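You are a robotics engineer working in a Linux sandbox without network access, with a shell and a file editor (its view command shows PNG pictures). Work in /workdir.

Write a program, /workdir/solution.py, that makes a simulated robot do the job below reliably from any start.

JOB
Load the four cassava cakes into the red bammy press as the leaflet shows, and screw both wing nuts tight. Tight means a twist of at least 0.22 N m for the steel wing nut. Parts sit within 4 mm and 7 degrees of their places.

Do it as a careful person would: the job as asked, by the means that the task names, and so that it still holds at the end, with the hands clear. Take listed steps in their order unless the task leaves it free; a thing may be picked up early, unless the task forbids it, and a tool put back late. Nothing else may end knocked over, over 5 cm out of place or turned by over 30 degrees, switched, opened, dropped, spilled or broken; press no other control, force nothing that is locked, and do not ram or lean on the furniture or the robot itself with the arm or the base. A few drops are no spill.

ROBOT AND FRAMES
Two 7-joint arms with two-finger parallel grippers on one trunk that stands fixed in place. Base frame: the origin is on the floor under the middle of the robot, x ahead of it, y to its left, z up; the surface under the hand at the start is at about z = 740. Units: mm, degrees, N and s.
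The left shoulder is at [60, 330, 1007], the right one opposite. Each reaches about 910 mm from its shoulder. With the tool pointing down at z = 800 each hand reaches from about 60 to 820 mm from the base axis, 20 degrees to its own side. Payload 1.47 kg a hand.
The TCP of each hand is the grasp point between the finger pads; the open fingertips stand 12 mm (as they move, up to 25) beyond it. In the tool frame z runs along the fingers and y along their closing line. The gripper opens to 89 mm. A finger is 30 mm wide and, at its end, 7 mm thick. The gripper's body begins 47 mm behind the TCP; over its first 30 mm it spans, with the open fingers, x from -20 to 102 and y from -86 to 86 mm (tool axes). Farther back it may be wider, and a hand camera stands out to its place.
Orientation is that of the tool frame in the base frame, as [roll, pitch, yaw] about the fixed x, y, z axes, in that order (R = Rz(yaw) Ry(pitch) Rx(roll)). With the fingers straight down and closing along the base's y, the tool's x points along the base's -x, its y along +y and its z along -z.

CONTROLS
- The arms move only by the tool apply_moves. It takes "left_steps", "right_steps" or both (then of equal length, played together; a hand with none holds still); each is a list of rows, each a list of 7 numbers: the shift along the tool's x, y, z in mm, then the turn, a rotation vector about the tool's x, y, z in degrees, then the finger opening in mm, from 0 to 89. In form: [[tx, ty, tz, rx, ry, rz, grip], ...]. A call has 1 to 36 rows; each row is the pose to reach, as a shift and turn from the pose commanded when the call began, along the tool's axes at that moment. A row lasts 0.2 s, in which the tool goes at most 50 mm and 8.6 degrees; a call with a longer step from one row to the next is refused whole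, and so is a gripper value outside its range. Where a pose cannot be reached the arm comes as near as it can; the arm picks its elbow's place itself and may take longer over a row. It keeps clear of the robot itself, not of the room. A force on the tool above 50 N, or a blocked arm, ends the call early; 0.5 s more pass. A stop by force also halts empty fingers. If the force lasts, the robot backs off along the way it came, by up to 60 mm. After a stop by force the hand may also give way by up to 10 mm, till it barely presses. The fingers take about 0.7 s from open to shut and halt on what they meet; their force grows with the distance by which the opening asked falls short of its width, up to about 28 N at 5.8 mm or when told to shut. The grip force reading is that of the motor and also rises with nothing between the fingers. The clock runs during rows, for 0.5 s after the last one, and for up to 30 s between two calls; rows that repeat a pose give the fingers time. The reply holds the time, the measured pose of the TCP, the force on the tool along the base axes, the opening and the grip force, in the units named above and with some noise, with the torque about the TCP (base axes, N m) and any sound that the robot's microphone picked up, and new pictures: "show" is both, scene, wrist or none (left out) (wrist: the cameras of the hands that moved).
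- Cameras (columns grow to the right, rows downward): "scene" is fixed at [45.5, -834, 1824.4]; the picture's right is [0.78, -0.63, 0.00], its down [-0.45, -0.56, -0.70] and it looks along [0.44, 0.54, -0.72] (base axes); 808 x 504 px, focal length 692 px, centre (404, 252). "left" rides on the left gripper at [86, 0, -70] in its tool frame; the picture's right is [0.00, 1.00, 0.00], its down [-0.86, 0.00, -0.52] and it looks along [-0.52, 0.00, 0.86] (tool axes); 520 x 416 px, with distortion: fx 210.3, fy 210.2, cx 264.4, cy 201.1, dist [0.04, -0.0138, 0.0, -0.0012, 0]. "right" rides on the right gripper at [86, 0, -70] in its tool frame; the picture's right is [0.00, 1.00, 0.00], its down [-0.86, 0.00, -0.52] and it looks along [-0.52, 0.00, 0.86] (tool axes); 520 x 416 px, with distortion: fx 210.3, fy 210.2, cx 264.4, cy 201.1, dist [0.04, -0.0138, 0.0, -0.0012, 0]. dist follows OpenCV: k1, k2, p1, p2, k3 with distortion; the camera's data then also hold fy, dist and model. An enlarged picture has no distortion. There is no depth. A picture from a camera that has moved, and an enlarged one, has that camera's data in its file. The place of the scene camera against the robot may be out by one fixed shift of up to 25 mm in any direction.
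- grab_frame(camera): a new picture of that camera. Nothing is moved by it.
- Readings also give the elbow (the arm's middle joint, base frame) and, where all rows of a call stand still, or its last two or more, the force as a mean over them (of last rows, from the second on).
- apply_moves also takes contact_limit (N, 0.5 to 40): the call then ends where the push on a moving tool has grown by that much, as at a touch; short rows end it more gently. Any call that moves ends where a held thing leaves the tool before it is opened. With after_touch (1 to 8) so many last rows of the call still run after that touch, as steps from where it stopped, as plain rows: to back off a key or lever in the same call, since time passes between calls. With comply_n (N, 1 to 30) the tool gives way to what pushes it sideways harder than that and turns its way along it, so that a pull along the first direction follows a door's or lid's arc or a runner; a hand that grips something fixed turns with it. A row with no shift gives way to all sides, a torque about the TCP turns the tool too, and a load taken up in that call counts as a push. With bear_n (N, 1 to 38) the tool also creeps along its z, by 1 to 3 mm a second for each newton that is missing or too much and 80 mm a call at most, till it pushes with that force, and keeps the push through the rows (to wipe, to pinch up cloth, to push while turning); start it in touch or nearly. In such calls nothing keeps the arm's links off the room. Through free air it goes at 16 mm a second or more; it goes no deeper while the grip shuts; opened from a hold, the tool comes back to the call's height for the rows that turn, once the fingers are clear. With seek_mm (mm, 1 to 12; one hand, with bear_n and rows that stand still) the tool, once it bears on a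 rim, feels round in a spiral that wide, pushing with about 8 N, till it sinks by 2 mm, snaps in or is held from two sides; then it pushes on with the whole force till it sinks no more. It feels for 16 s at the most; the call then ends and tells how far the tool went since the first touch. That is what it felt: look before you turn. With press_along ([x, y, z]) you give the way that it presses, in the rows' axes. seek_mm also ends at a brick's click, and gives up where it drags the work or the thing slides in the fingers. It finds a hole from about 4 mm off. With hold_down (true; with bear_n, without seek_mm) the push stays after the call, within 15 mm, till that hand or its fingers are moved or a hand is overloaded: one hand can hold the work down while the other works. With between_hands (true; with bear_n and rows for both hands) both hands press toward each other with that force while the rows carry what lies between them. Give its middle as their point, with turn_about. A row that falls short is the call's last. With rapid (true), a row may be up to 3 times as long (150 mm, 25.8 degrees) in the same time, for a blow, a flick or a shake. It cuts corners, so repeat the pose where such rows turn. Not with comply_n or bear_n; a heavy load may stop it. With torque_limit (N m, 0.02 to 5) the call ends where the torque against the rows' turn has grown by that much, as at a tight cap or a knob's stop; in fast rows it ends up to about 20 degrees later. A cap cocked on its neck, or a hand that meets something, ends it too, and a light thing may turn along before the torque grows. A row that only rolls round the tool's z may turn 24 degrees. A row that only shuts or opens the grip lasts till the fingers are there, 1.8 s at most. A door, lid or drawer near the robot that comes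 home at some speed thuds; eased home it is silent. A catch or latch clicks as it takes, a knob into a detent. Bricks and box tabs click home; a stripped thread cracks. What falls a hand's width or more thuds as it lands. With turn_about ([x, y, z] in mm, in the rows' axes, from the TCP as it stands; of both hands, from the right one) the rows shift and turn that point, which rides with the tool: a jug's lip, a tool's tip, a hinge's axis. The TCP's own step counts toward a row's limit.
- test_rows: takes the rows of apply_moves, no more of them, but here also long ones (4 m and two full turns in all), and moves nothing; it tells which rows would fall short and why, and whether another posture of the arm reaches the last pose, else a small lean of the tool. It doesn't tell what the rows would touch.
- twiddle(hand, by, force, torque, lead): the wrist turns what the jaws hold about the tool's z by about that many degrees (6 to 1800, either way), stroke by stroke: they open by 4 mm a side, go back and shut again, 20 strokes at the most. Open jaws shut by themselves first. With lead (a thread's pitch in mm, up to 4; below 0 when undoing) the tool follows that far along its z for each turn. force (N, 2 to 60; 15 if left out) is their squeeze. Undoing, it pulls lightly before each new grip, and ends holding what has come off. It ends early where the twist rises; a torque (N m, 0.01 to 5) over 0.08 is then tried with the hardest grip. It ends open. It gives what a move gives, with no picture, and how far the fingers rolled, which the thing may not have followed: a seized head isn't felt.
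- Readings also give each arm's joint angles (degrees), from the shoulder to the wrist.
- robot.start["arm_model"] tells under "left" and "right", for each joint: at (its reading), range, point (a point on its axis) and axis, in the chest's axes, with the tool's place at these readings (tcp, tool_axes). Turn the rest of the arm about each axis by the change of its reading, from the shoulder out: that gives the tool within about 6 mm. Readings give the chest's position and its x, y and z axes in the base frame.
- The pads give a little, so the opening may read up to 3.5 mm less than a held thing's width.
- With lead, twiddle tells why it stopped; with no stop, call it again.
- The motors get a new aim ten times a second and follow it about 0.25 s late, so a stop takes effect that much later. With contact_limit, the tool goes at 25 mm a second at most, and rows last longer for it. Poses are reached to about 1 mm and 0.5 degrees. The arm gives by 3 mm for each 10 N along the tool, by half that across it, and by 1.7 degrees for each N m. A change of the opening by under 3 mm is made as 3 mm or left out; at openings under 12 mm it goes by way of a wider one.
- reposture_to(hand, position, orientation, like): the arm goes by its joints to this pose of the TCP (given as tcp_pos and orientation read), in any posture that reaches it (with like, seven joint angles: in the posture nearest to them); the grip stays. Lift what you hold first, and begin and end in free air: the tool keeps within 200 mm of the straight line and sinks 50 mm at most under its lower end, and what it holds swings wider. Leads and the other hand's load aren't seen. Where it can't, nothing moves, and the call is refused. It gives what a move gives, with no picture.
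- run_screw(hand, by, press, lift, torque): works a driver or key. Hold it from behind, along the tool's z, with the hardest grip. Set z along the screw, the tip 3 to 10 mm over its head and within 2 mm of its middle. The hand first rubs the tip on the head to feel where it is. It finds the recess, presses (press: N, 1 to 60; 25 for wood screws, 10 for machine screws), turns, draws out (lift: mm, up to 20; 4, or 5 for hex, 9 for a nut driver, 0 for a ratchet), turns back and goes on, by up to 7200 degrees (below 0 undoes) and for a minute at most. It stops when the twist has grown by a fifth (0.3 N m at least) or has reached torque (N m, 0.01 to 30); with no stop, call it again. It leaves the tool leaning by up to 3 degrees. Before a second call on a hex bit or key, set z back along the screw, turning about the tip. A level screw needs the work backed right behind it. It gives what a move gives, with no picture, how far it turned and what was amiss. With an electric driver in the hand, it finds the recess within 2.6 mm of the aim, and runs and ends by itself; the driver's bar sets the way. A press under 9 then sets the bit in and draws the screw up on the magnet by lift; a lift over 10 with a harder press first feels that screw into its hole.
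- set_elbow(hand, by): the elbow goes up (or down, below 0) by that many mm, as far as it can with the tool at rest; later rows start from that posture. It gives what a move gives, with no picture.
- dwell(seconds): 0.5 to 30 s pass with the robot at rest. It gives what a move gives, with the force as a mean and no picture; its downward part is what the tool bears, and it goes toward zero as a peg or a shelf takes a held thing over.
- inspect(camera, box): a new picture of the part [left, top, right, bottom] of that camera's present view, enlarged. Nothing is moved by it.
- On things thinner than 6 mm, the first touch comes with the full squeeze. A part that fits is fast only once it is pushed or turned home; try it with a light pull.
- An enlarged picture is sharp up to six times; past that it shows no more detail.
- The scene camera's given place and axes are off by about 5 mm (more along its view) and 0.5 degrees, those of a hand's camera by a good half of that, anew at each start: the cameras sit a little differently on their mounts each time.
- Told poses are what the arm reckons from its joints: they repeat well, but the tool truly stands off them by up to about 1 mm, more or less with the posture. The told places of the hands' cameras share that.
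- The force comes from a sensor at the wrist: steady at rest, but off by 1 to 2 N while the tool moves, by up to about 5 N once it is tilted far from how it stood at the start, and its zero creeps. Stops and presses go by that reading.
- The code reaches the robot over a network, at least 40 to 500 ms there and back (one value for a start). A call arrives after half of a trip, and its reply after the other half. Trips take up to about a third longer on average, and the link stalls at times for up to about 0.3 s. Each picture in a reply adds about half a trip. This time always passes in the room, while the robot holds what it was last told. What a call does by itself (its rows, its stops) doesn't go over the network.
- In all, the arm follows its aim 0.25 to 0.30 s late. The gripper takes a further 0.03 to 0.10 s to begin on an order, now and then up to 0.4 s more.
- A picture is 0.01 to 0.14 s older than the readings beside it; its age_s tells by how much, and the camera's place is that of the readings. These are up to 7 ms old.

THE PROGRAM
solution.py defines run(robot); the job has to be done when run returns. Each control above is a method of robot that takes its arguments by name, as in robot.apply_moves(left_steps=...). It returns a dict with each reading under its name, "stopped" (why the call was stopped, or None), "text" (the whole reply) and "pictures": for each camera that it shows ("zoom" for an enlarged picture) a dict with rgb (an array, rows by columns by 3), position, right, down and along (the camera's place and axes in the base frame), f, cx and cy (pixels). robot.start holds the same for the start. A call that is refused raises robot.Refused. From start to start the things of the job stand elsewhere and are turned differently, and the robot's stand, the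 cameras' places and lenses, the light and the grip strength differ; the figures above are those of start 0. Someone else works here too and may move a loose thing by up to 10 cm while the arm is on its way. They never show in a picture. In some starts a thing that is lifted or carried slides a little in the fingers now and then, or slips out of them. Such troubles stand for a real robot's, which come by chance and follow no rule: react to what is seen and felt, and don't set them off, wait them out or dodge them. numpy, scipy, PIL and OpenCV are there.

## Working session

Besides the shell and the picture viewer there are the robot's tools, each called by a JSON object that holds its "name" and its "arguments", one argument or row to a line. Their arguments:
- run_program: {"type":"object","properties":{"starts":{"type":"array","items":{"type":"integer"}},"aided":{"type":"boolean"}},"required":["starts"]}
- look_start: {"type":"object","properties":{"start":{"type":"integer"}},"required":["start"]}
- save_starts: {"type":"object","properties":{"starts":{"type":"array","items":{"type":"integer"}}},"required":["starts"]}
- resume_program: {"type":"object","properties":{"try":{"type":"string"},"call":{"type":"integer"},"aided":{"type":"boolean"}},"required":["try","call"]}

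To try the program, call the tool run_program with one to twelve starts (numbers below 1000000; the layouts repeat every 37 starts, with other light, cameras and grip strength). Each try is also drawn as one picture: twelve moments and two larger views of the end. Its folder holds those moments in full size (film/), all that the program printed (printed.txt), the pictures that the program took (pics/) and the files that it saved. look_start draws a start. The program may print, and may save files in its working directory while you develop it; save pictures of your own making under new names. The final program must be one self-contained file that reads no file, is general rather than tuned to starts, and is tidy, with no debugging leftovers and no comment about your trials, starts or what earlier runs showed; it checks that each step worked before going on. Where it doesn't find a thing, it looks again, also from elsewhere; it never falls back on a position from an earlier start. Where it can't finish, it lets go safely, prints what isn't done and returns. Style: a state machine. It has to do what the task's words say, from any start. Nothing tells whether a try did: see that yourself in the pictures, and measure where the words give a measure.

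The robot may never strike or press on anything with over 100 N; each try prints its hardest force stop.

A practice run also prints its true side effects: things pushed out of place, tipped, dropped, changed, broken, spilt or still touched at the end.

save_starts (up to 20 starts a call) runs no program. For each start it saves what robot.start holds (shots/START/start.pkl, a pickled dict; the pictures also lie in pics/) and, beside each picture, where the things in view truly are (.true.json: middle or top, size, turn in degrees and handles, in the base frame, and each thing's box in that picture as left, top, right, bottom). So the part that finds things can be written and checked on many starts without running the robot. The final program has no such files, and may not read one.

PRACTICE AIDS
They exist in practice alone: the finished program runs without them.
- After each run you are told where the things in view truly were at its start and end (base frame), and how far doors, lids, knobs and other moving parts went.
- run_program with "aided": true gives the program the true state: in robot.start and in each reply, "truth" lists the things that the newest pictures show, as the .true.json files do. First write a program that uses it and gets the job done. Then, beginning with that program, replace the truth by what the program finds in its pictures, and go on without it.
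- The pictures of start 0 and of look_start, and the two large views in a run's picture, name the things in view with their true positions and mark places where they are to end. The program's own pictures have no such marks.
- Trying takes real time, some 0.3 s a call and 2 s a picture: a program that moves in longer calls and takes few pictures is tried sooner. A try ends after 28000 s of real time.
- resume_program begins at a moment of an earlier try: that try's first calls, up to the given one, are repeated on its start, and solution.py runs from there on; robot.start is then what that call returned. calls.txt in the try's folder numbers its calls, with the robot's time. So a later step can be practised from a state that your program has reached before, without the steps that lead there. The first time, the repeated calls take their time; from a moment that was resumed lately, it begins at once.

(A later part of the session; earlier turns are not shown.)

{"name": "run_program", "arguments": {
  "starts": [9001,9006,9011,9016,9021,9033,9040,32,33,34,35,36],
  "aided": false
}}

```text
start 9001: the program ran to its end; ended at 963 s after 450 calls; force stops 0; side effects: none; picture: runs/072_start9001/film.png
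truly, at the start (base frame, mm): press ring middle [574.0, -19.0, 758.0], turned 105.0 degrees; cassava cake middle [551.0, -499.0, 755.0], turned -90.0 degrees; wooden plunger middle [735.0, -90.0, 760.0], turned -85.0 degrees; press ring middle [540.0, 117.0, 758.0], turned 165.0 degrees; cassava cake middle [551.0, -579.0, 755.0], turned -90.0 degrees; wooden plunger middle [781.0, -161.0, 760.0], turned -115.0 degrees; press ring middle [749.0, 190.0, 758.0], turned -51.0 degrees; cassava cake middle [631.0, -500.0, 755.0], turned -90.0 degrees; wooden plunger middle [754.0, -237.0, 760.0], turned -81.0 degrees; press ring middle [791.0, 18.0, 758.0], turned -78.0 degrees; cassava cake middle [631.0, -580.0, 755.0], turned -90.0 degrees; wooden plunger middle [769.0, -324.0, 760.0], turned -90.0 degrees; press bar middle [484.0, -138.0, 749.0], turned -57.0 degrees; steel wing nut middle [628.0, 148.0, 749.0], turned 72.0 degrees; steel wing nut middle [778.0, -399.0, 751.0], turned -123.0 degrees
truly, at the end (base frame, mm): press ring middle [663.0, -245.0, 778.0], turned 84.0 degrees; wooden plunger middle [665.0, -312.0, 802.0], turned -115.0 degrees; press ring middle [664.0, -311.0, 778.0], turned 125.0 degrees; wooden plunger middle [664.0, -246.0, 802.0], turned -125.0 degrees; press ring middle [664.0, -112.0, 778.0], turned -81.0 degrees; wooden plunger middle [663.0, -113.0, 802.0], turned -71.0 degrees; press ring middle [663.0, -179.0, 778.0], turned -107.0 degrees; wooden plunger middle [663.0, -178.0, 802.0], turned -80.0 degrees; press bar middle [664.0, -212.0, 831.0], turned -90.0 degrees; steel wing nut middle [664.0, -59.0, 851.0], turned -29.0 degrees; steel wing nut middle [664.0, -365.0, 851.0], turned -120.0 degrees; leaflet middle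 [962.0, -212.0, 873.0], turned -90.0 degrees
The press is loaded and both nuts are tight.

start 9006: the program ran to its end; ended at 944 s after 453 calls; force stops 0; side effects: none; picture: runs/072_start9006/film.png
truly, at the start (base frame, mm): press ring middle [528.0, 76.0, 758.0], turned 132.0 degrees; cassava cake middle [599.0, -589.0, 755.0], turned -115.0 degrees; wooden plunger middle [530.0, -78.0, 760.0], turned 97.0 degrees; press ring middle [603.0, 32.0, 758.0], turned -97.0 degrees; cassava cake middle [564.0, -661.0, 755.0], turned -115.0 degrees; wooden plunger middle [702.0, 74.0, 760.0], turned 50.0 degrees; press ring middle [792.0, 121.0, 758.0], turned -175.0 degrees; cassava cake middle [671.0, -623.0, 755.0], turned -115.0 degrees; wooden plunger middle [724.0, -343.0, 760.0], turned -87.0 degrees; press ring middle [691.0, -87.0, 758.0], turned -115.0 degrees; cassava cake middle [637.0, -695.0, 755.0], turned -115.0 degrees; wooden plunger middle [663.0, -390.0, 760.0], turned -117.0 degrees; press bar middle [447.0, -274.0, 749.0], turned -96.0 degrees; steel wing nut middle [659.0, -163.0, 749.0], turned 64.0 degrees; steel wing nut middle [683.0, -467.0, 751.0], turned -77.0 degrees
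truly, at the end (base frame, mm): press ring middle [594.0, -315.0, 778.0], turned 92.0 degrees; wooden plunger middle [593.0, -181.0, 802.0], turned 87.0 degrees; press ring middle [593.0, -381.0, 778.0], turned -137.0 degrees; wooden plunger middle [593.0, -381.0, 802.0], turned -10.0 degrees; press ring middle [594.0, -249.0, 778.0], turned 156.0 degrees; wooden plunger middle [594.0, -249.0, 802.0], turned -77.0 degrees; press ring middle [594.0, -183.0, 778.0], turned -125.0 degrees; wooden plunger middle [594.0, -315.0, 802.0], turned -107.0 degrees; press bar middle [594.0, -283.0, 831.0], turned -90.0 degrees; steel wing nut middle [593.0, -130.0, 851.0], turned -6.0 degrees; steel wing nut middle [593.0, -436.0, 851.0], turned 1.0 degrees; leaflet middle [892.0, -283.0, 873.0], turned -90.0 degrees
The press is loaded and both nuts are tight.

start 9011: the program ran to its end; ended at 1043 s after 476 calls; force stops 0; side effects: none; picture: runs/072_start9011/film.png
truly, at the start (base frame, mm): press ring middle [641.0, 151.0, 758.0], turned -132.0 degrees; cassava cake middle [609.0, -557.0, 755.0], turned -79.0 degrees; wooden plunger middle [511.0, 89.0, 760.0], turned 175.0 degrees; press ring middle [767.0, 22.0, 758.0], turned 40.0 degrees; cassava cake middle [624.0, -635.0, 755.0], turned -79.0 degrees; wooden plunger middle [715.0, -128.0, 760.0], turned -64.0 degrees; press ring middle [758.0, 126.0, 758.0], turned -67.0 degrees; cassava cake middle [687.0, -541.0, 755.0], turned -79.0 degrees; wooden plunger middle [761.0, -314.0, 760.0], turned -76.0 degrees; press ring middle [640.0, 15.0, 758.0], turned 127.0 degrees; cassava cake middle [703.0, -620.0, 755.0], turned -79.0 degrees; wooden plunger middle [704.0, -375.0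, 760.0], turned -119.0 degrees; press bar middle [453.0, -242.0, 749.0], turned 130.0 degrees; steel wing nut middle [528.0, -22.0, 749.0], turned 91.0 degrees; steel wing nut middle [452.0, -379.0, 749.0], turned -147.0 degrees
truly, at the end (base frame, mm): press ring middle [628.0, -346.0, 778.0], turned 158.0 degrees; wooden plunger middle [629.0, -346.0, 802.0], turned 136.0 degrees; press ring middle [628.0, -213.0, 778.0], turned 69.0 degrees; wooden plunger middle [630.0, -148.0, 802.0], turned -64.0 degrees; press ring middle [629.0, -148.0, 778.0], turned -96.0 degrees; cassava cake middle [629.0, -150.0, 771.0], turned -34.0 degrees; wooden plunger middle [629.0, -213.0, 802.0], turned -67.0 degrees; press ring middle [629.0, -280.0, 778.0], turned 97.0 degrees; wooden plunger middle [630.0, -280.0, 802.0], turned -109.0 degrees; press bar middle [628.0, -248.0, 831.0], turned 90.0 degrees; steel wing nut middle [628.0, -94.0, 851.0], turned -28.0 degrees; steel wing nut middle [628.0, -400.0, 851.0], turned -146.0 degrees; leaflet middle [917.0, -213.0, 873.0], turned -88.0 degrees
The press is loaded and both nuts are tight.

start 9016: the program ran to its end; ended at 1029 s after 473 calls; force stops 0; side effects: none; picture: runs/072_start9016/film.png
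truly, at the start (base frame, mm): press ring middle [489.0, 183.0, 758.0], turned 176.0 degrees; cassava cake middle [657.0, -374.0, 755.0], turned -120.0 degrees; wooden plunger middle [718.0, 21.0, 760.0], turned -101.0 degrees; press ring middle [428.0, 319.0, 758.0], turned 27.0 degrees; cassava cake middle [617.0, -443.0, 755.0], turned -120.0 degrees; wooden plunger middle [741.0, -65.0, 760.0], turned -95.0 degrees; press ring middle [723.0, 292.0, 758.0], turned 134.0 degrees; cassava cake middle [726.0, -414.0, 755.0], turned -120.0 degrees; wooden plunger middle [769.0, -140.0, 760.0], turned -56.0 degrees; press ring middle [630.0, 123.0, 758.0], turned -144.0 degrees; cassava cake middle [686.0, -484.0, 755.0], turned -120.0 degrees; wooden plunger middle [481.0, -345.0, 760.0], turned -143.0 degrees; press bar middle [492.0, -68.0, 749.0], turned -77.0 degrees; steel wing nut middle [735.0, 101.0, 749.0], turned -1.0 degrees; steel wing nut middle [711.0, -263.0, 751.0], turned -85.0 degrees
truly, at the end (base frame, mm): press ring middle [629.0, -138.0, 778.0], turned 146.0 degrees; cassava cake middle [629.0, -74.0, 771.0], turned -93.0 degrees; wooden plunger middle [630.0, -7.0, 802.0], turned -112.0 degrees; press ring middle [628.0, -204.0, 778.0], turned -64.0 degrees; wooden plunger middle [628.0, -74.0, 802.0], turned -96.0 degrees; press ring middle [628.0, -73.0, 778.0], turned 105.0 degrees; cassava cake middle [629.0, -204.0, 771.0], turned -96.0 degrees; wooden plunger middle [628.0, -203.0, 802.0], turned -55.0 degrees; press ring middle [629.0, -7.0, 778.0], turned -154.0 degrees; wooden plunger middle [630.0, -138.0, 802.0], turned -123.0 degrees; press bar middle [628.0, -106.0, 831.0], turned -90.0 degrees; steel wing nut middle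 [628.0, 47.0, 851.0], turned -131.0 degrees; steel wing nut middle [628.0, -259.0, 851.0], turned -20.0 degrees; leaflet middle [927.0, -106.0, 873.0], turned -90.0 degrees; blue enamel tray middle [671.0, -429.0, 746.0], turned -120.0 degrees
Step 'carry' did not work out: stopped in row 20 (left hand): the held thing left the tool; the commanded pose is now the measured one
The press is loaded and both nuts are tight.

start 9021: the program ran to its end; ended at 929 s after 469 calls; force stops 0; side effects: none; picture: runs/072_start9021/film.png
truly, at the start (base frame, mm): press ring middle [572.0, 121.0, 758.0], turned -143.0 degrees; cassava cake middle [585.0, -500.0, 755.0], turned -78.0 degrees; wooden plunger middle [696.0, -71.0, 760.0], turned -67.0 degrees; press ring middle [359.0, -10.0, 758.0], turned 99.0 degrees; cassava cake middle [602.0, -578.0, 755.0], turned -78.0 degrees; wooden plunger middle [741.0, -155.0, 760.0], turned -63.0 degrees; press ring middle [688.0, 107.0, 758.0], turned 131.0 degrees; cassava cake middle [663.0, -483.0, 755.0], turned -78.0 degrees; wooden plunger middle [696.0, -228.0, 760.0], turned -65.0 degrees; press ring middle [617.0, 3.0, 758.0], turned -118.0 degrees; cassava cake middle [680.0, -561.0, 755.0], turned -78.0 degrees; wooden plunger middle [690.0, -330.0, 760.0], turned -83.0 degrees; press bar middle [479.0, -183.0, 749.0], turned -106.0 degrees; steel wing nut middle [507.0, 168.0, 749.0], turned -97.0 degrees; steel wing nut middle [732.0, -409.0, 751.0], turned -98.0 degrees
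truly, at the end (base frame, mm): press ring middle [593.0, -311.0, 778.0], turned 176.0 degrees; cassava cake middle [592.0, -114.0, 771.0], turned -30.0 degrees; wooden plunger middle [593.0, -310.0, 802.0], turned -86.0 degrees; press ring middle [592.0, -179.0, 778.0], turned 69.0 degrees; wooden plunger middle [592.0, -179.0, 802.0], turned -63.0 degrees; press ring middle [593.0, -113.0, 778.0], turned 120.0 degrees; cassava cake middle [593.0, -180.0, 771.0], turned -53.0 degrees; wooden plunger middle [593.0, -244.0, 802.0], turned -64.0 degrees; press ring middle [593.0, -245.0, 778.0], turned -140.0 degrees; cassava cake middle [593.0, -245.0, 771.0], turned -44.0 degrees; wooden plunger middle [593.0, -113.0, 802.0], turned -63.0 degrees; press bar middle [593.0, -213.0, 831.0], turned -90.0 degrees; steel wing nut middle [593.0, -365.0, 851.0], turned -7.0 degrees; steel wing nut middle [593.0, -59.0, 851.0], turned -162.0 degrees; leaflet middle [896.0, -216.0, 873.0], turned -90.0 degrees
The press is loaded and both nuts are tight.

start 9033: the program ran to its end; ended at 1023 s after 512 calls; force stops 0; side effects: none; picture: runs/072_start9033/film.png
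truly, at the start (base frame, mm): press ring middle [676.0, 221.0, 758.0], turned -105.0 degrees; cassava cake middle [628.0, -384.0, 755.0], turned -116.0 degrees; wooden plunger middle [627.0, 286.0, 760.0], turned -138.0 degrees; press ring middle [651.0, 88.0, 758.0], turned 52.0 degrees; cassava cake middle [593.0, -456.0, 755.0], turned -116.0 degrees; wooden plunger middle [775.0, 67.0, 760.0], turned -129.0 degrees; press ring middle [725.0, 125.0, 758.0], turned 136.0 degrees; cassava cake middle [700.0, -418.0, 755.0], turned -116.0 degrees; wooden plunger middle [759.0, -19.0, 760.0], turned -80.0 degrees; press ring middle [455.0, 233.0, 758.0], turned -39.0 degrees; cassava cake middle [665.0, -491.0, 755.0], turned -116.0 degrees; wooden plunger middle [735.0, -276.0, 760.0], turned -98.0 degrees; press bar middle [531.0, -95.0, 749.0], turned -88.0 degrees; steel wing nut middle [616.0, 166.0, 749.0], turned 62.0 degrees; steel wing nut middle [767.0, -341.0, 751.0], turned -91.0 degrees
truly, at the end (base frame, mm): press ring middle [664.0, -43.0, 778.0], turned -124.0 degrees; cassava cake middle [664.0, -43.0, 771.0], turned -88.0 degrees; wooden plunger middle [665.0, -43.0, 802.0], turned -167.0 degrees; press ring middle [664.0, -174.0, 778.0], turned 42.0 degrees; wooden plunger middle [663.0, -109.0, 802.0], turned -148.0 degrees; press ring middle [663.0, -109.0, 778.0], turned 116.0 degrees; cassava cake middle [665.0, -109.0, 771.0], turned -89.0 degrees; wooden plunger middle [664.0, -241.0, 802.0], turned -110.0 degrees; press ring middle [663.0, -241.0, 778.0], turned -88.0 degrees; wooden plunger middle [665.0, -174.0, 802.0], turned -88.0 degrees; press bar middle [665.0, -141.0, 831.0], turned -90.0 degrees; steel wing nut middle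 [664.0, 12.0, 851.0], turned -30.0 degrees; steel wing nut middle [664.0, -294.0, 851.0], turned -11.0 degrees; leaflet middle [962.0, -141.0, 873.0], turned -90.0 degrees
The press is loaded and both nuts are tight.

start 9040: the program ran to its end; ended at 1074 s after 467 calls; force stops 0; side effects: none; picture: runs/072_start9040/film.png
truly, at the start (base frame, mm): press ring middle [463.0, 174.0, 758.0], turned 41.0 degrees; cassava cake middle [529.0, -509.0, 755.0], turned -109.0 degrees; wooden plunger middle [664.0, -49.0, 760.0], turned -81.0 degrees; press ring middle [441.0, 62.0, 758.0], turned -56.0 degrees; cassava cake middle [504.0, -585.0, 755.0], turned -109.0 degrees; wooden plunger middle [675.0, -151.0, 760.0], turned -62.0 degrees; press ring middle [666.0, 145.0, 758.0], turned -111.0 degrees; cassava cake middle [605.0, -534.0, 755.0], turned -109.0 degrees; wooden plunger middle [721.0, -240.0, 760.0], turned -70.0 degrees; press ring middle [626.0, 40.0, 758.0], turned -43.0 degrees; cassava cake middle [579.0, -610.0, 755.0], turned -109.0 degrees; wooden plunger middle [669.0, -313.0, 760.0], turned -78.0 degrees; press bar middle [465.0, -233.0, 749.0], turned -100.0 degrees; steel wing nut middle [717.0, -4.0, 749.0], turned 65.0 degrees; steel wing nut middle [718.0, -396.0, 751.0], turned -82.0 degrees
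truly, at the end (base frame, mm): press ring middle [593.0, -245.0, 778.0], turned 4.0 degrees; wooden plunger middle [594.0, -180.0, 802.0], turned -90.0 degrees; press ring middle [593.0, -180.0, 778.0], turned -83.0 degrees; wooden plunger middle [592.0, -310.0, 802.0], turned -73.0 degrees; press ring middle [594.0, -113.0, 778.0], turned -131.0 degrees; cassava cake middle [595.0, -245.0, 771.0], turned -89.0 degrees; wooden plunger middle [593.0, -245.0, 802.0], turned -70.0 degrees; press ring middle [592.0, -311.0, 778.0], turned -74.0 degrees; wooden plunger middle [594.0, -112.0, 802.0], turned -59.0 degrees; press bar middle [592.0, -213.0, 831.0], turned -90.0 degrees; steel wing nut middle [593.0, -365.0, 852.0], turned 102.0 degrees; steel wing nut middle [593.0, -59.0, 851.0], turned -169.0 degrees; leaflet middle [892.0, -212.0, 873.0], turned -90.0 degrees
Step 'fetch' did not work out: the fingers missed the cake
The press is loaded and both nuts are tight.

start 32: the program ran to its end; ended at 1108 s after 505 calls; force stops 0; side effects: none; picture: runs/072_start32/film.png
truly, at the start (base frame, mm): press ring middle [606.0, 252.0, 758.0], turned 106.0 degrees; cassava cake middle [513.0, -461.0, 755.0], turned -70.0 degrees; wooden plunger middle [685.0, 44.0, 760.0], turned -41.0 degrees; press ring middle [441.0, 99.0, 758.0], turned 15.0 degrees; cassava cake middle [541.0, -536.0, 755.0], turned -70.0 degrees; wooden plunger middle [703.0, -82.0, 760.0], turned -79.0 degrees; press ring middle [693.0, 190.0, 758.0], turned 61.0 degrees; cassava cake middle [588.0, -433.0, 755.0], turned -70.0 degrees; wooden plunger middle [666.0, -169.0, 760.0], turned -90.0 degrees; press ring middle [555.0, 120.0, 758.0], turned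 -16.0 degrees; cassava cake middle [616.0, -509.0, 755.0], turned -70.0 degrees; wooden plunger middle [708.0, -295.0, 760.0], turned -103.0 degrees; press bar middle [388.0, -176.0, 749.0], turned -114.0 degrees; steel wing nut middle [787.0, 175.0, 749.0], turned -41.0 degrees; steel wing nut middle [483.0, -262.0, 749.0], turned 161.0 degrees
truly, at the end (base frame, mm): press ring middle [594.0, -109.0, 778.0], turned 75.0 degrees; cassava cake middle [592.0, -109.0, 771.0], turned -24.0 degrees; wooden plunger middle [592.0, -44.0, 802.0], turned -51.0 degrees; press ring middle [594.0, -174.0, 778.0], turned -17.0 degrees; wooden plunger middle [593.0, -240.0, 802.0], turned -88.0 degrees; press ring middle [592.0, -43.0, 778.0], turned 39.0 degrees; cassava cake middle [593.0, -44.0, 771.0], turned -28.0 degrees; wooden plunger middle [595.0, -174.0, 802.0], turned -90.0 degrees; press ring middle [593.0, -239.0, 778.0], turned -47.0 degrees; cassava cake middle [593.0, -240.0, 771.0], turned -35.0 degrees; wooden plunger middle [595.0, -109.0, 802.0], turned -82.0 degrees; press bar middle [593.0, -141.0, 831.0], turned -90.0 degrees; steel wing nut middle [593.0, 12.0, 851.0], turned -148.0 degrees; steel wing nut middle [593.0, -294.0, 851.0], turned -164.0 degrees; leaflet middle [892.0, -141.0, 873.0], turned -90.0 degrees
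The press is loaded and both nuts are tight.

start 33: the program ran to its end; ended at 998 s after 492 calls; force stops 0; side effects: none; picture: runs/072_start33/film.png
truly, at the start (base frame, mm): press ring middle [485.0, -4.0, 758.0], turned -50.0 degrees; cassava cake middle [627.0, -406.0, 755.0], turned -112.0 degrees; wooden plunger middle [706.0, 7.0, 760.0], turned -81.0 degrees; press ring middle [556.0, 122.0, 758.0], turned -174.0 degrees; cassava cake middle [597.0, -481.0, 755.0], turned -112.0 degrees; wooden plunger middle [726.0, 153.0, 760.0], turned -168.0 degrees; press ring middle [832.0, 222.0, 758.0], turned 111.0 degrees; cassava cake middle [701.0, -436.0, 755.0], turned -112.0 degrees; wooden plunger middle [763.0, -107.0, 760.0], turned -121.0 degrees; press ring middle [634.0, 171.0, 758.0], turned -66.0 degrees; cassava cake middle [672.0, -510.0, 755.0], turned -112.0 degrees; wooden plunger middle [725.0, -232.0, 760.0], turned -99.0 degrees; press bar middle [445.0, -166.0, 749.0], turned -68.0 degrees; steel wing nut middle [709.0, 287.0, 749.0], turned -140.0 degrees; steel wing nut middle [745.0, -301.0, 751.0], turned -112.0 degrees
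truly, at the end (base frame, mm): press ring middle [628.0, -73.0, 778.0], turned -61.0 degrees; wooden plunger middle [627.0, -73.0, 802.0], turned -91.0 degrees; press ring middle [629.0, -204.0, 778.0], turned 155.0 degrees; wooden plunger middle [627.0, -7.0, 802.0], turned -165.0 degrees; press ring middle [627.0, -139.0, 778.0], turned 61.0 degrees; cassava cake middle [629.0, -140.0, 771.0], turned -96.0 degrees; wooden plunger middle [627.0, -139.0, 802.0], turned -122.0 degrees; press ring middle [627.0, -6.0, 778.0], turned -87.0 degrees; wooden plunger middle [629.0, -204.0, 802.0], turned -100.0 degrees; press bar middle [629.0, -107.0, 831.0], turned -90.0 degrees; steel wing nut middle [628.0, 47.0, 851.0], turned 27.0 degrees; steel wing nut middle [628.0, -259.0, 851.0], turned -27.0 degrees; leaflet middle [927.0, -106.0, 873.0], turned -90.0 degrees
Step 'carry' did not work out: stopped in row 7 (left hand): the held thing left the tool; the commanded pose is now the measured one
Step 'set_in' did not work out: the nut does not go in
The press is loaded and both nuts are tight.

start 34: the program ran to its end; ended at 1073 s after 519 calls; force stops 0; side effects: none; picture: runs/072_start34/film.png
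truly, at the start (base frame, mm): press ring middle [576.0, 133.0, 758.0], turned 10.0 degrees; cassava cake middle [660.0, -480.0, 755.0], turned -93.0 degrees; wooden plunger middle [726.0, -27.0, 760.0], turned -122.0 degrees; press ring middle [643.0, 293.0, 758.0], turned -75.0 degrees; cassava cake middle [656.0, -560.0, 755.0], turned -93.0 degrees; wooden plunger middle [752.0, -160.0, 760.0], turned -72.0 degrees; press ring middle [680.0, 199.0, 758.0], turned 173.0 degrees; cassava cake middle [740.0, -483.0, 755.0], turned -93.0 degrees; wooden plunger middle [702.0, -258.0, 760.0], turned -55.0 degrees; press ring middle [522.0, 34.0, 758.0], turned 49.0 degrees; cassava cake middle [736.0, -563.0, 755.0], turned -93.0 degrees; wooden plunger middle [488.0, -407.0, 760.0], turned -142.0 degrees; press bar middle [472.0, -188.0, 749.0], turned -121.0 degrees; steel wing nut middle [708.0, 62.0, 749.0], turned -126.0 degrees; steel wing nut middle [545.0, -290.0, 749.0], turned 117.0 degrees
truly, at the end (base frame, mm): press ring middle [629.0, -275.0, 778.0], turned -31.0 degrees; cassava cake middle [629.0, -79.0, 771.0], turned -45.0 degrees; wooden plunger middle [628.0, -275.0, 802.0], turned -142.0 degrees; press ring middle [628.0, -78.0, 778.0], turned -106.0 degrees; cassava cake middle [628.0, -211.0, 771.0], turned -45.0 degrees; wooden plunger middle [627.0, -209.0, 802.0], turned -70.0 degrees; press ring middle [627.0, -144.0, 778.0], turned 146.0 degrees; cassava cake middle [628.0, -143.0, 771.0], turned -80.0 degrees; wooden plunger middle [626.0, -144.0, 802.0], turned -44.0 degrees; press ring middle [627.0, -209.0, 778.0], turned 26.0 degrees; cassava cake middle [630.0, -275.0, 771.0], turned -80.0 degrees; wooden plunger middle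 [627.0, -78.0, 802.0], turned -111.0 degrees; press bar middle [628.0, -176.0, 831.0], turned -90.0 degrees; steel wing nut middle [628.0, -24.0, 851.0], turned 12.0 degrees; steel wing nut middle [628.0, -330.0, 851.0], turned 149.0 degrees; leaflet middle [922.0, -211.0, 873.0], turned -89.0 degrees
The press is loaded and both nuts are tight.

start 35: the program ran to its end; ended at 1000 s after 464 calls; force stops 0; side effects: none; picture: runs/072_start35/film.png
truly, at the start (base frame, mm): press ring middle [491.0, 174.0, 758.0], turned -162.0 degrees; cassava cake middle [592.0, -417.0, 755.0], turned -105.0 degrees; wooden plunger middle [762.0, 216.0, 760.0], turned 37.0 degrees; press ring middle [685.0, 158.0, 758.0], turned -1.0 degrees; cassava cake middle [571.0, -495.0, 755.0], turned -105.0 degrees; wooden plunger middle [711.0, -84.0, 760.0], turned -86.0 degrees; press ring middle [449.0, 5.0, 758.0], turned -154.0 degrees; cassava cake middle [669.0, -438.0, 755.0], turned -105.0 degrees; wooden plunger middle [680.0, -168.0, 760.0], turned -85.0 degrees; press ring middle [601.0, 100.0, 758.0], turned -174.0 degrees; cassava cake middle [648.0, -515.0, 755.0], turned -105.0 degrees; wooden plunger middle [699.0, -257.0, 760.0], turned -93.0 degrees; press bar middle [423.0, -148.0, 749.0], turned -62.0 degrees; steel wing nut middle [506.0, 54.0, 749.0], turned -100.0 degrees; steel wing nut middle [737.0, -354.0, 751.0], turned -102.0 degrees; blue enamel tray middle [620.0, -466.0, 746.0], turned -105.0 degrees
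truly, at the end (base frame, mm): press ring middle [593.0, -240.0, 778.0], turned 158.0 degrees; cassava cake middle [593.0, -241.0, 771.0], turned -83.0 degrees; wooden plunger middle [594.0, -109.0, 802.0], turned 9.0 degrees; press ring middle [592.0, -43.0, 778.0], turned -20.0 degrees; cassava cake middle [593.0, -174.0, 771.0], turned -63.0 degrees; wooden plunger middle [592.0, -239.0, 802.0], turned -96.0 degrees; press ring middle [593.0, -108.0, 778.0], turned -176.0 degrees; cassava cake middle [593.0, -42.0, 771.0], turned -63.0 degrees; wooden plunger middle [592.0, -174.0, 802.0], turned -85.0 degrees; press ring middle [593.0, -174.0, 778.0], turned 179.0 degrees; cassava cake middle [593.0, -109.0, 771.0], turned -59.0 degrees; wooden plunger middle [593.0, -42.0, 802.0], turned -74.0 degrees; press bar middle [594.0, -141.0, 831.0], turned -90.0 degrees; steel wing nut middle [593.0, -294.0, 851.0], turned -122.0 degrees; steel wing nut middle [593.0, 12.0, 851.0], turned -169.0 degrees; leaflet middle [892.0, -141.0, 873.0], turned -90.0 degrees
Step 'carry' did not work out: stopped in row 6 (right hand): the held thing left the tool; the commanded pose is now the measured one
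The press is loaded and both nuts are tight.

start 36: the program ran to its end; ended at 1047 s after 490 calls; force stops 0; side effects: none; picture: runs/072_start36/film.png
truly, at the start (base frame, mm): press ring middle [728.0, 307.0, 758.0], turned -147.0 degrees; cassava cake middle [624.0, -422.0, 755.0], turned -109.0 degrees; wooden plunger middle [671.0, -37.0, 760.0], turned -81.0 degrees; press ring middle [553.0, 179.0, 758.0], turned 9.0 degrees; cassava cake middle [598.0, -498.0, 755.0], turned -109.0 degrees; wooden plunger middle [569.0, 76.0, 760.0], turned -106.0 degrees; press ring middle [614.0, 280.0, 758.0], turned 113.0 degrees; cassava cake middle [700.0, -448.0, 755.0], turned -109.0 degrees; wooden plunger middle [729.0, -105.0, 760.0], turned -79.0 degrees; press ring middle [686.0, 73.0, 758.0], turned -68.0 degrees; cassava cake middle [674.0, -524.0, 755.0], turned -109.0 degrees; wooden plunger middle [668.0, -257.0, 760.0], turned -109.0 degrees; press bar middle [415.0, -82.0, 749.0], turned 84.0 degrees; steel wing nut middle [428.0, 202.0, 749.0], turned -163.0 degrees; steel wing nut middle [512.0, -345.0, 749.0], turned 144.0 degrees
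truly, at the end (base frame, mm): press ring middle [593.0, -107.0, 778.0], turned 172.0 degrees; wooden plunger middle [594.0, -108.0, 802.0], turned -81.0 degrees; press ring middle [594.0, -240.0, 778.0], turned -1.0 degrees; wooden plunger middle [593.0, -43.0, 802.0], turned -116.0 degrees; press ring middle [593.0, -43.0, 778.0], turned 82.0 degrees; wooden plunger middle [594.0, -240.0, 802.0], turned -78.0 degrees; press ring middle [593.0, -175.0, 778.0], turned -88.0 degrees; wooden plunger middle [593.0, -175.0, 802.0], turned -99.0 degrees; press bar middle [594.0, -142.0, 831.0], turned 90.0 degrees; steel wing nut middle [593.0, -294.0, 851.0], turned -166.0 degrees; steel wing nut middle [593.0, 12.0, 852.0], turned -178.0 degrees; leaflet middle [892.0, -141.0, 873.0], turned -90.0 degrees
The press is loaded and both nuts are tight.
```

```bash
cd /workdir; ls runs/072_start33 runs/072_start33/film | tr '\n' ' '; python - <<'E'
from PIL import Image, ImageDraw
import glob
ims=[]
for s in (9001,9006,9011,9016,9021,9033,9040,32,33,34,35,36):
    f=sorted(glob.glob(f'/workdir/runs/072_start{s}/pics/*.png'))[-1]
    im=Image.open(f).convert('RGB').resize((400,320)); ImageDraw.Draw(im).text((5,5),str(s),fill=(255,255,0)); ims.append(im)
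sheet=Image.new('RGB',(1600,960))
for i,im in enumerate(ims): sheet.paste(im,((i%4)*400,(i//4)*320))
sheet.save('/workdir/view/end072.png')
E
```

```text
runs/072_start33: calls.txt film film.png pics printed.txt solution.py  runs/072_start33/film: 00_0s.png 01_45s.png 02_96s.png 03_121s.png 04_174s.png 05_245s.png 06_340s.png 07_479s.png 08_656s.png 09_766s.png 10_896s.png 11_998s.png 
```

View /workdir/view/end072.png

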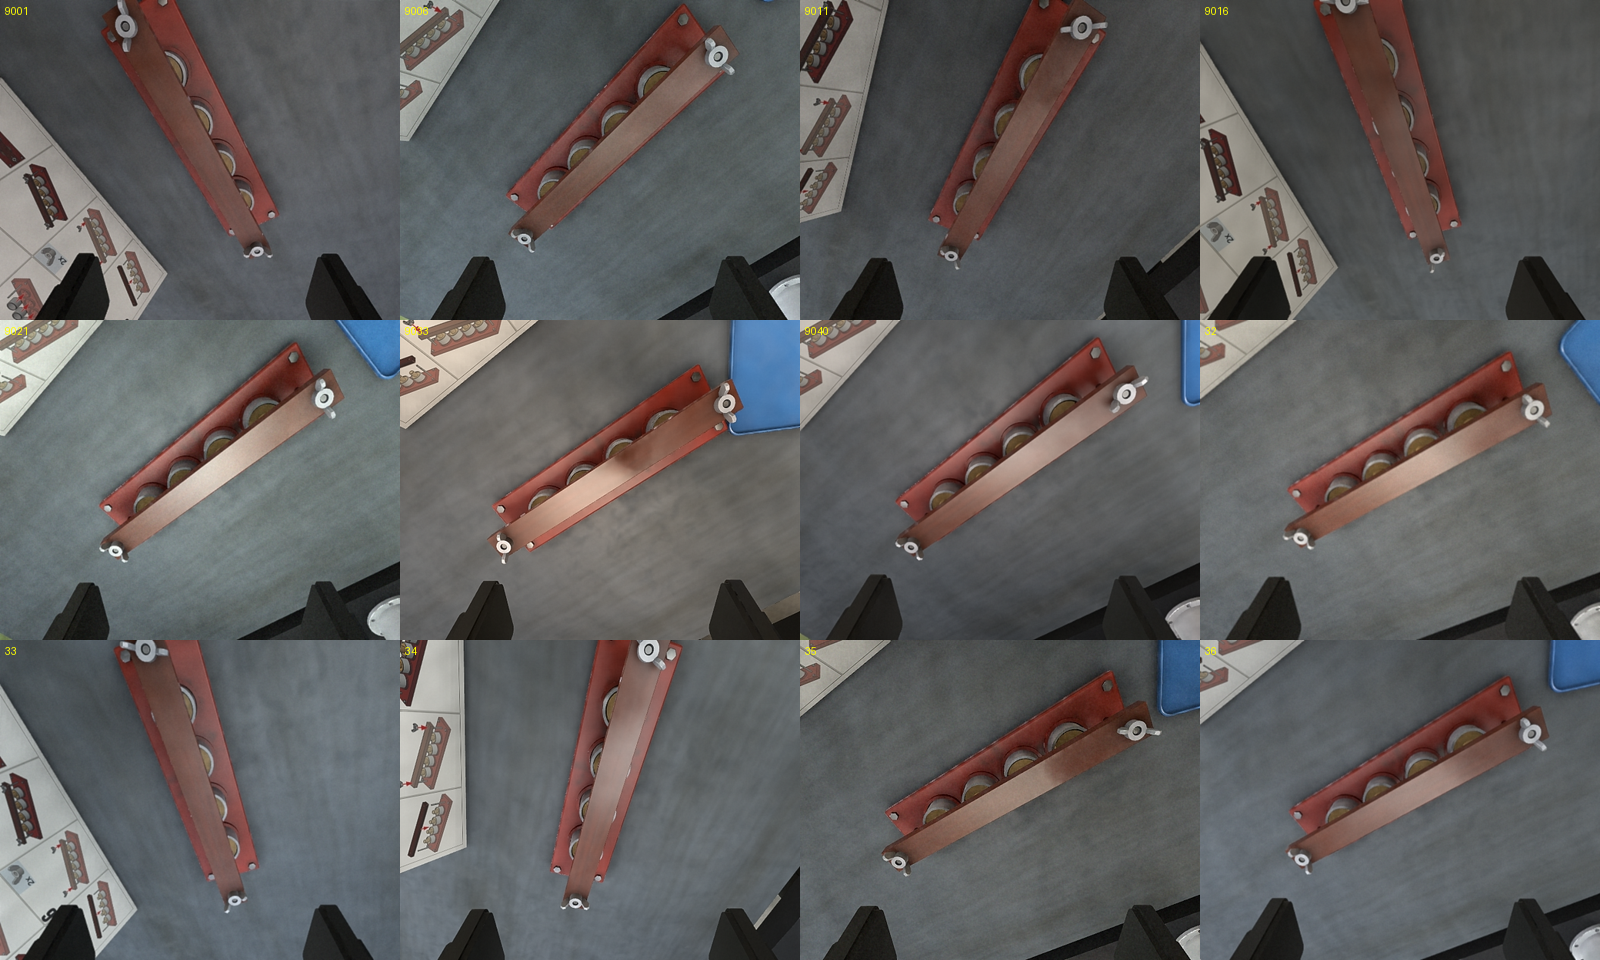

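View /workdir/runs/072_start33/film.png

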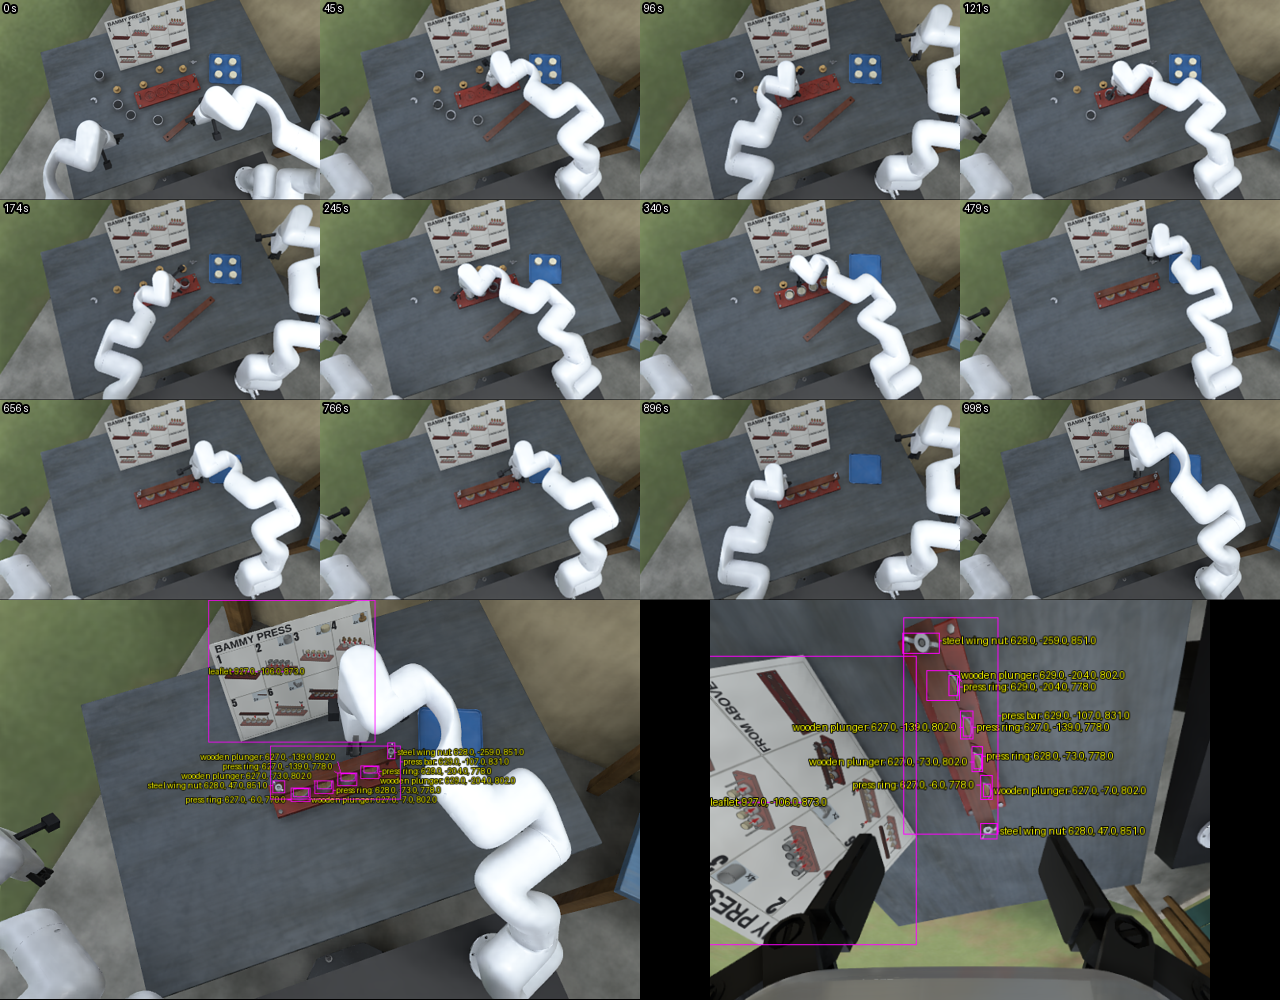

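```bash
cd /workdir; cmp solution.py dev/built_072.py && cmp solution.py runs/072_start36/solution.py && echo same; grep -c '#dev' solution.py
```

```text
same
0
```

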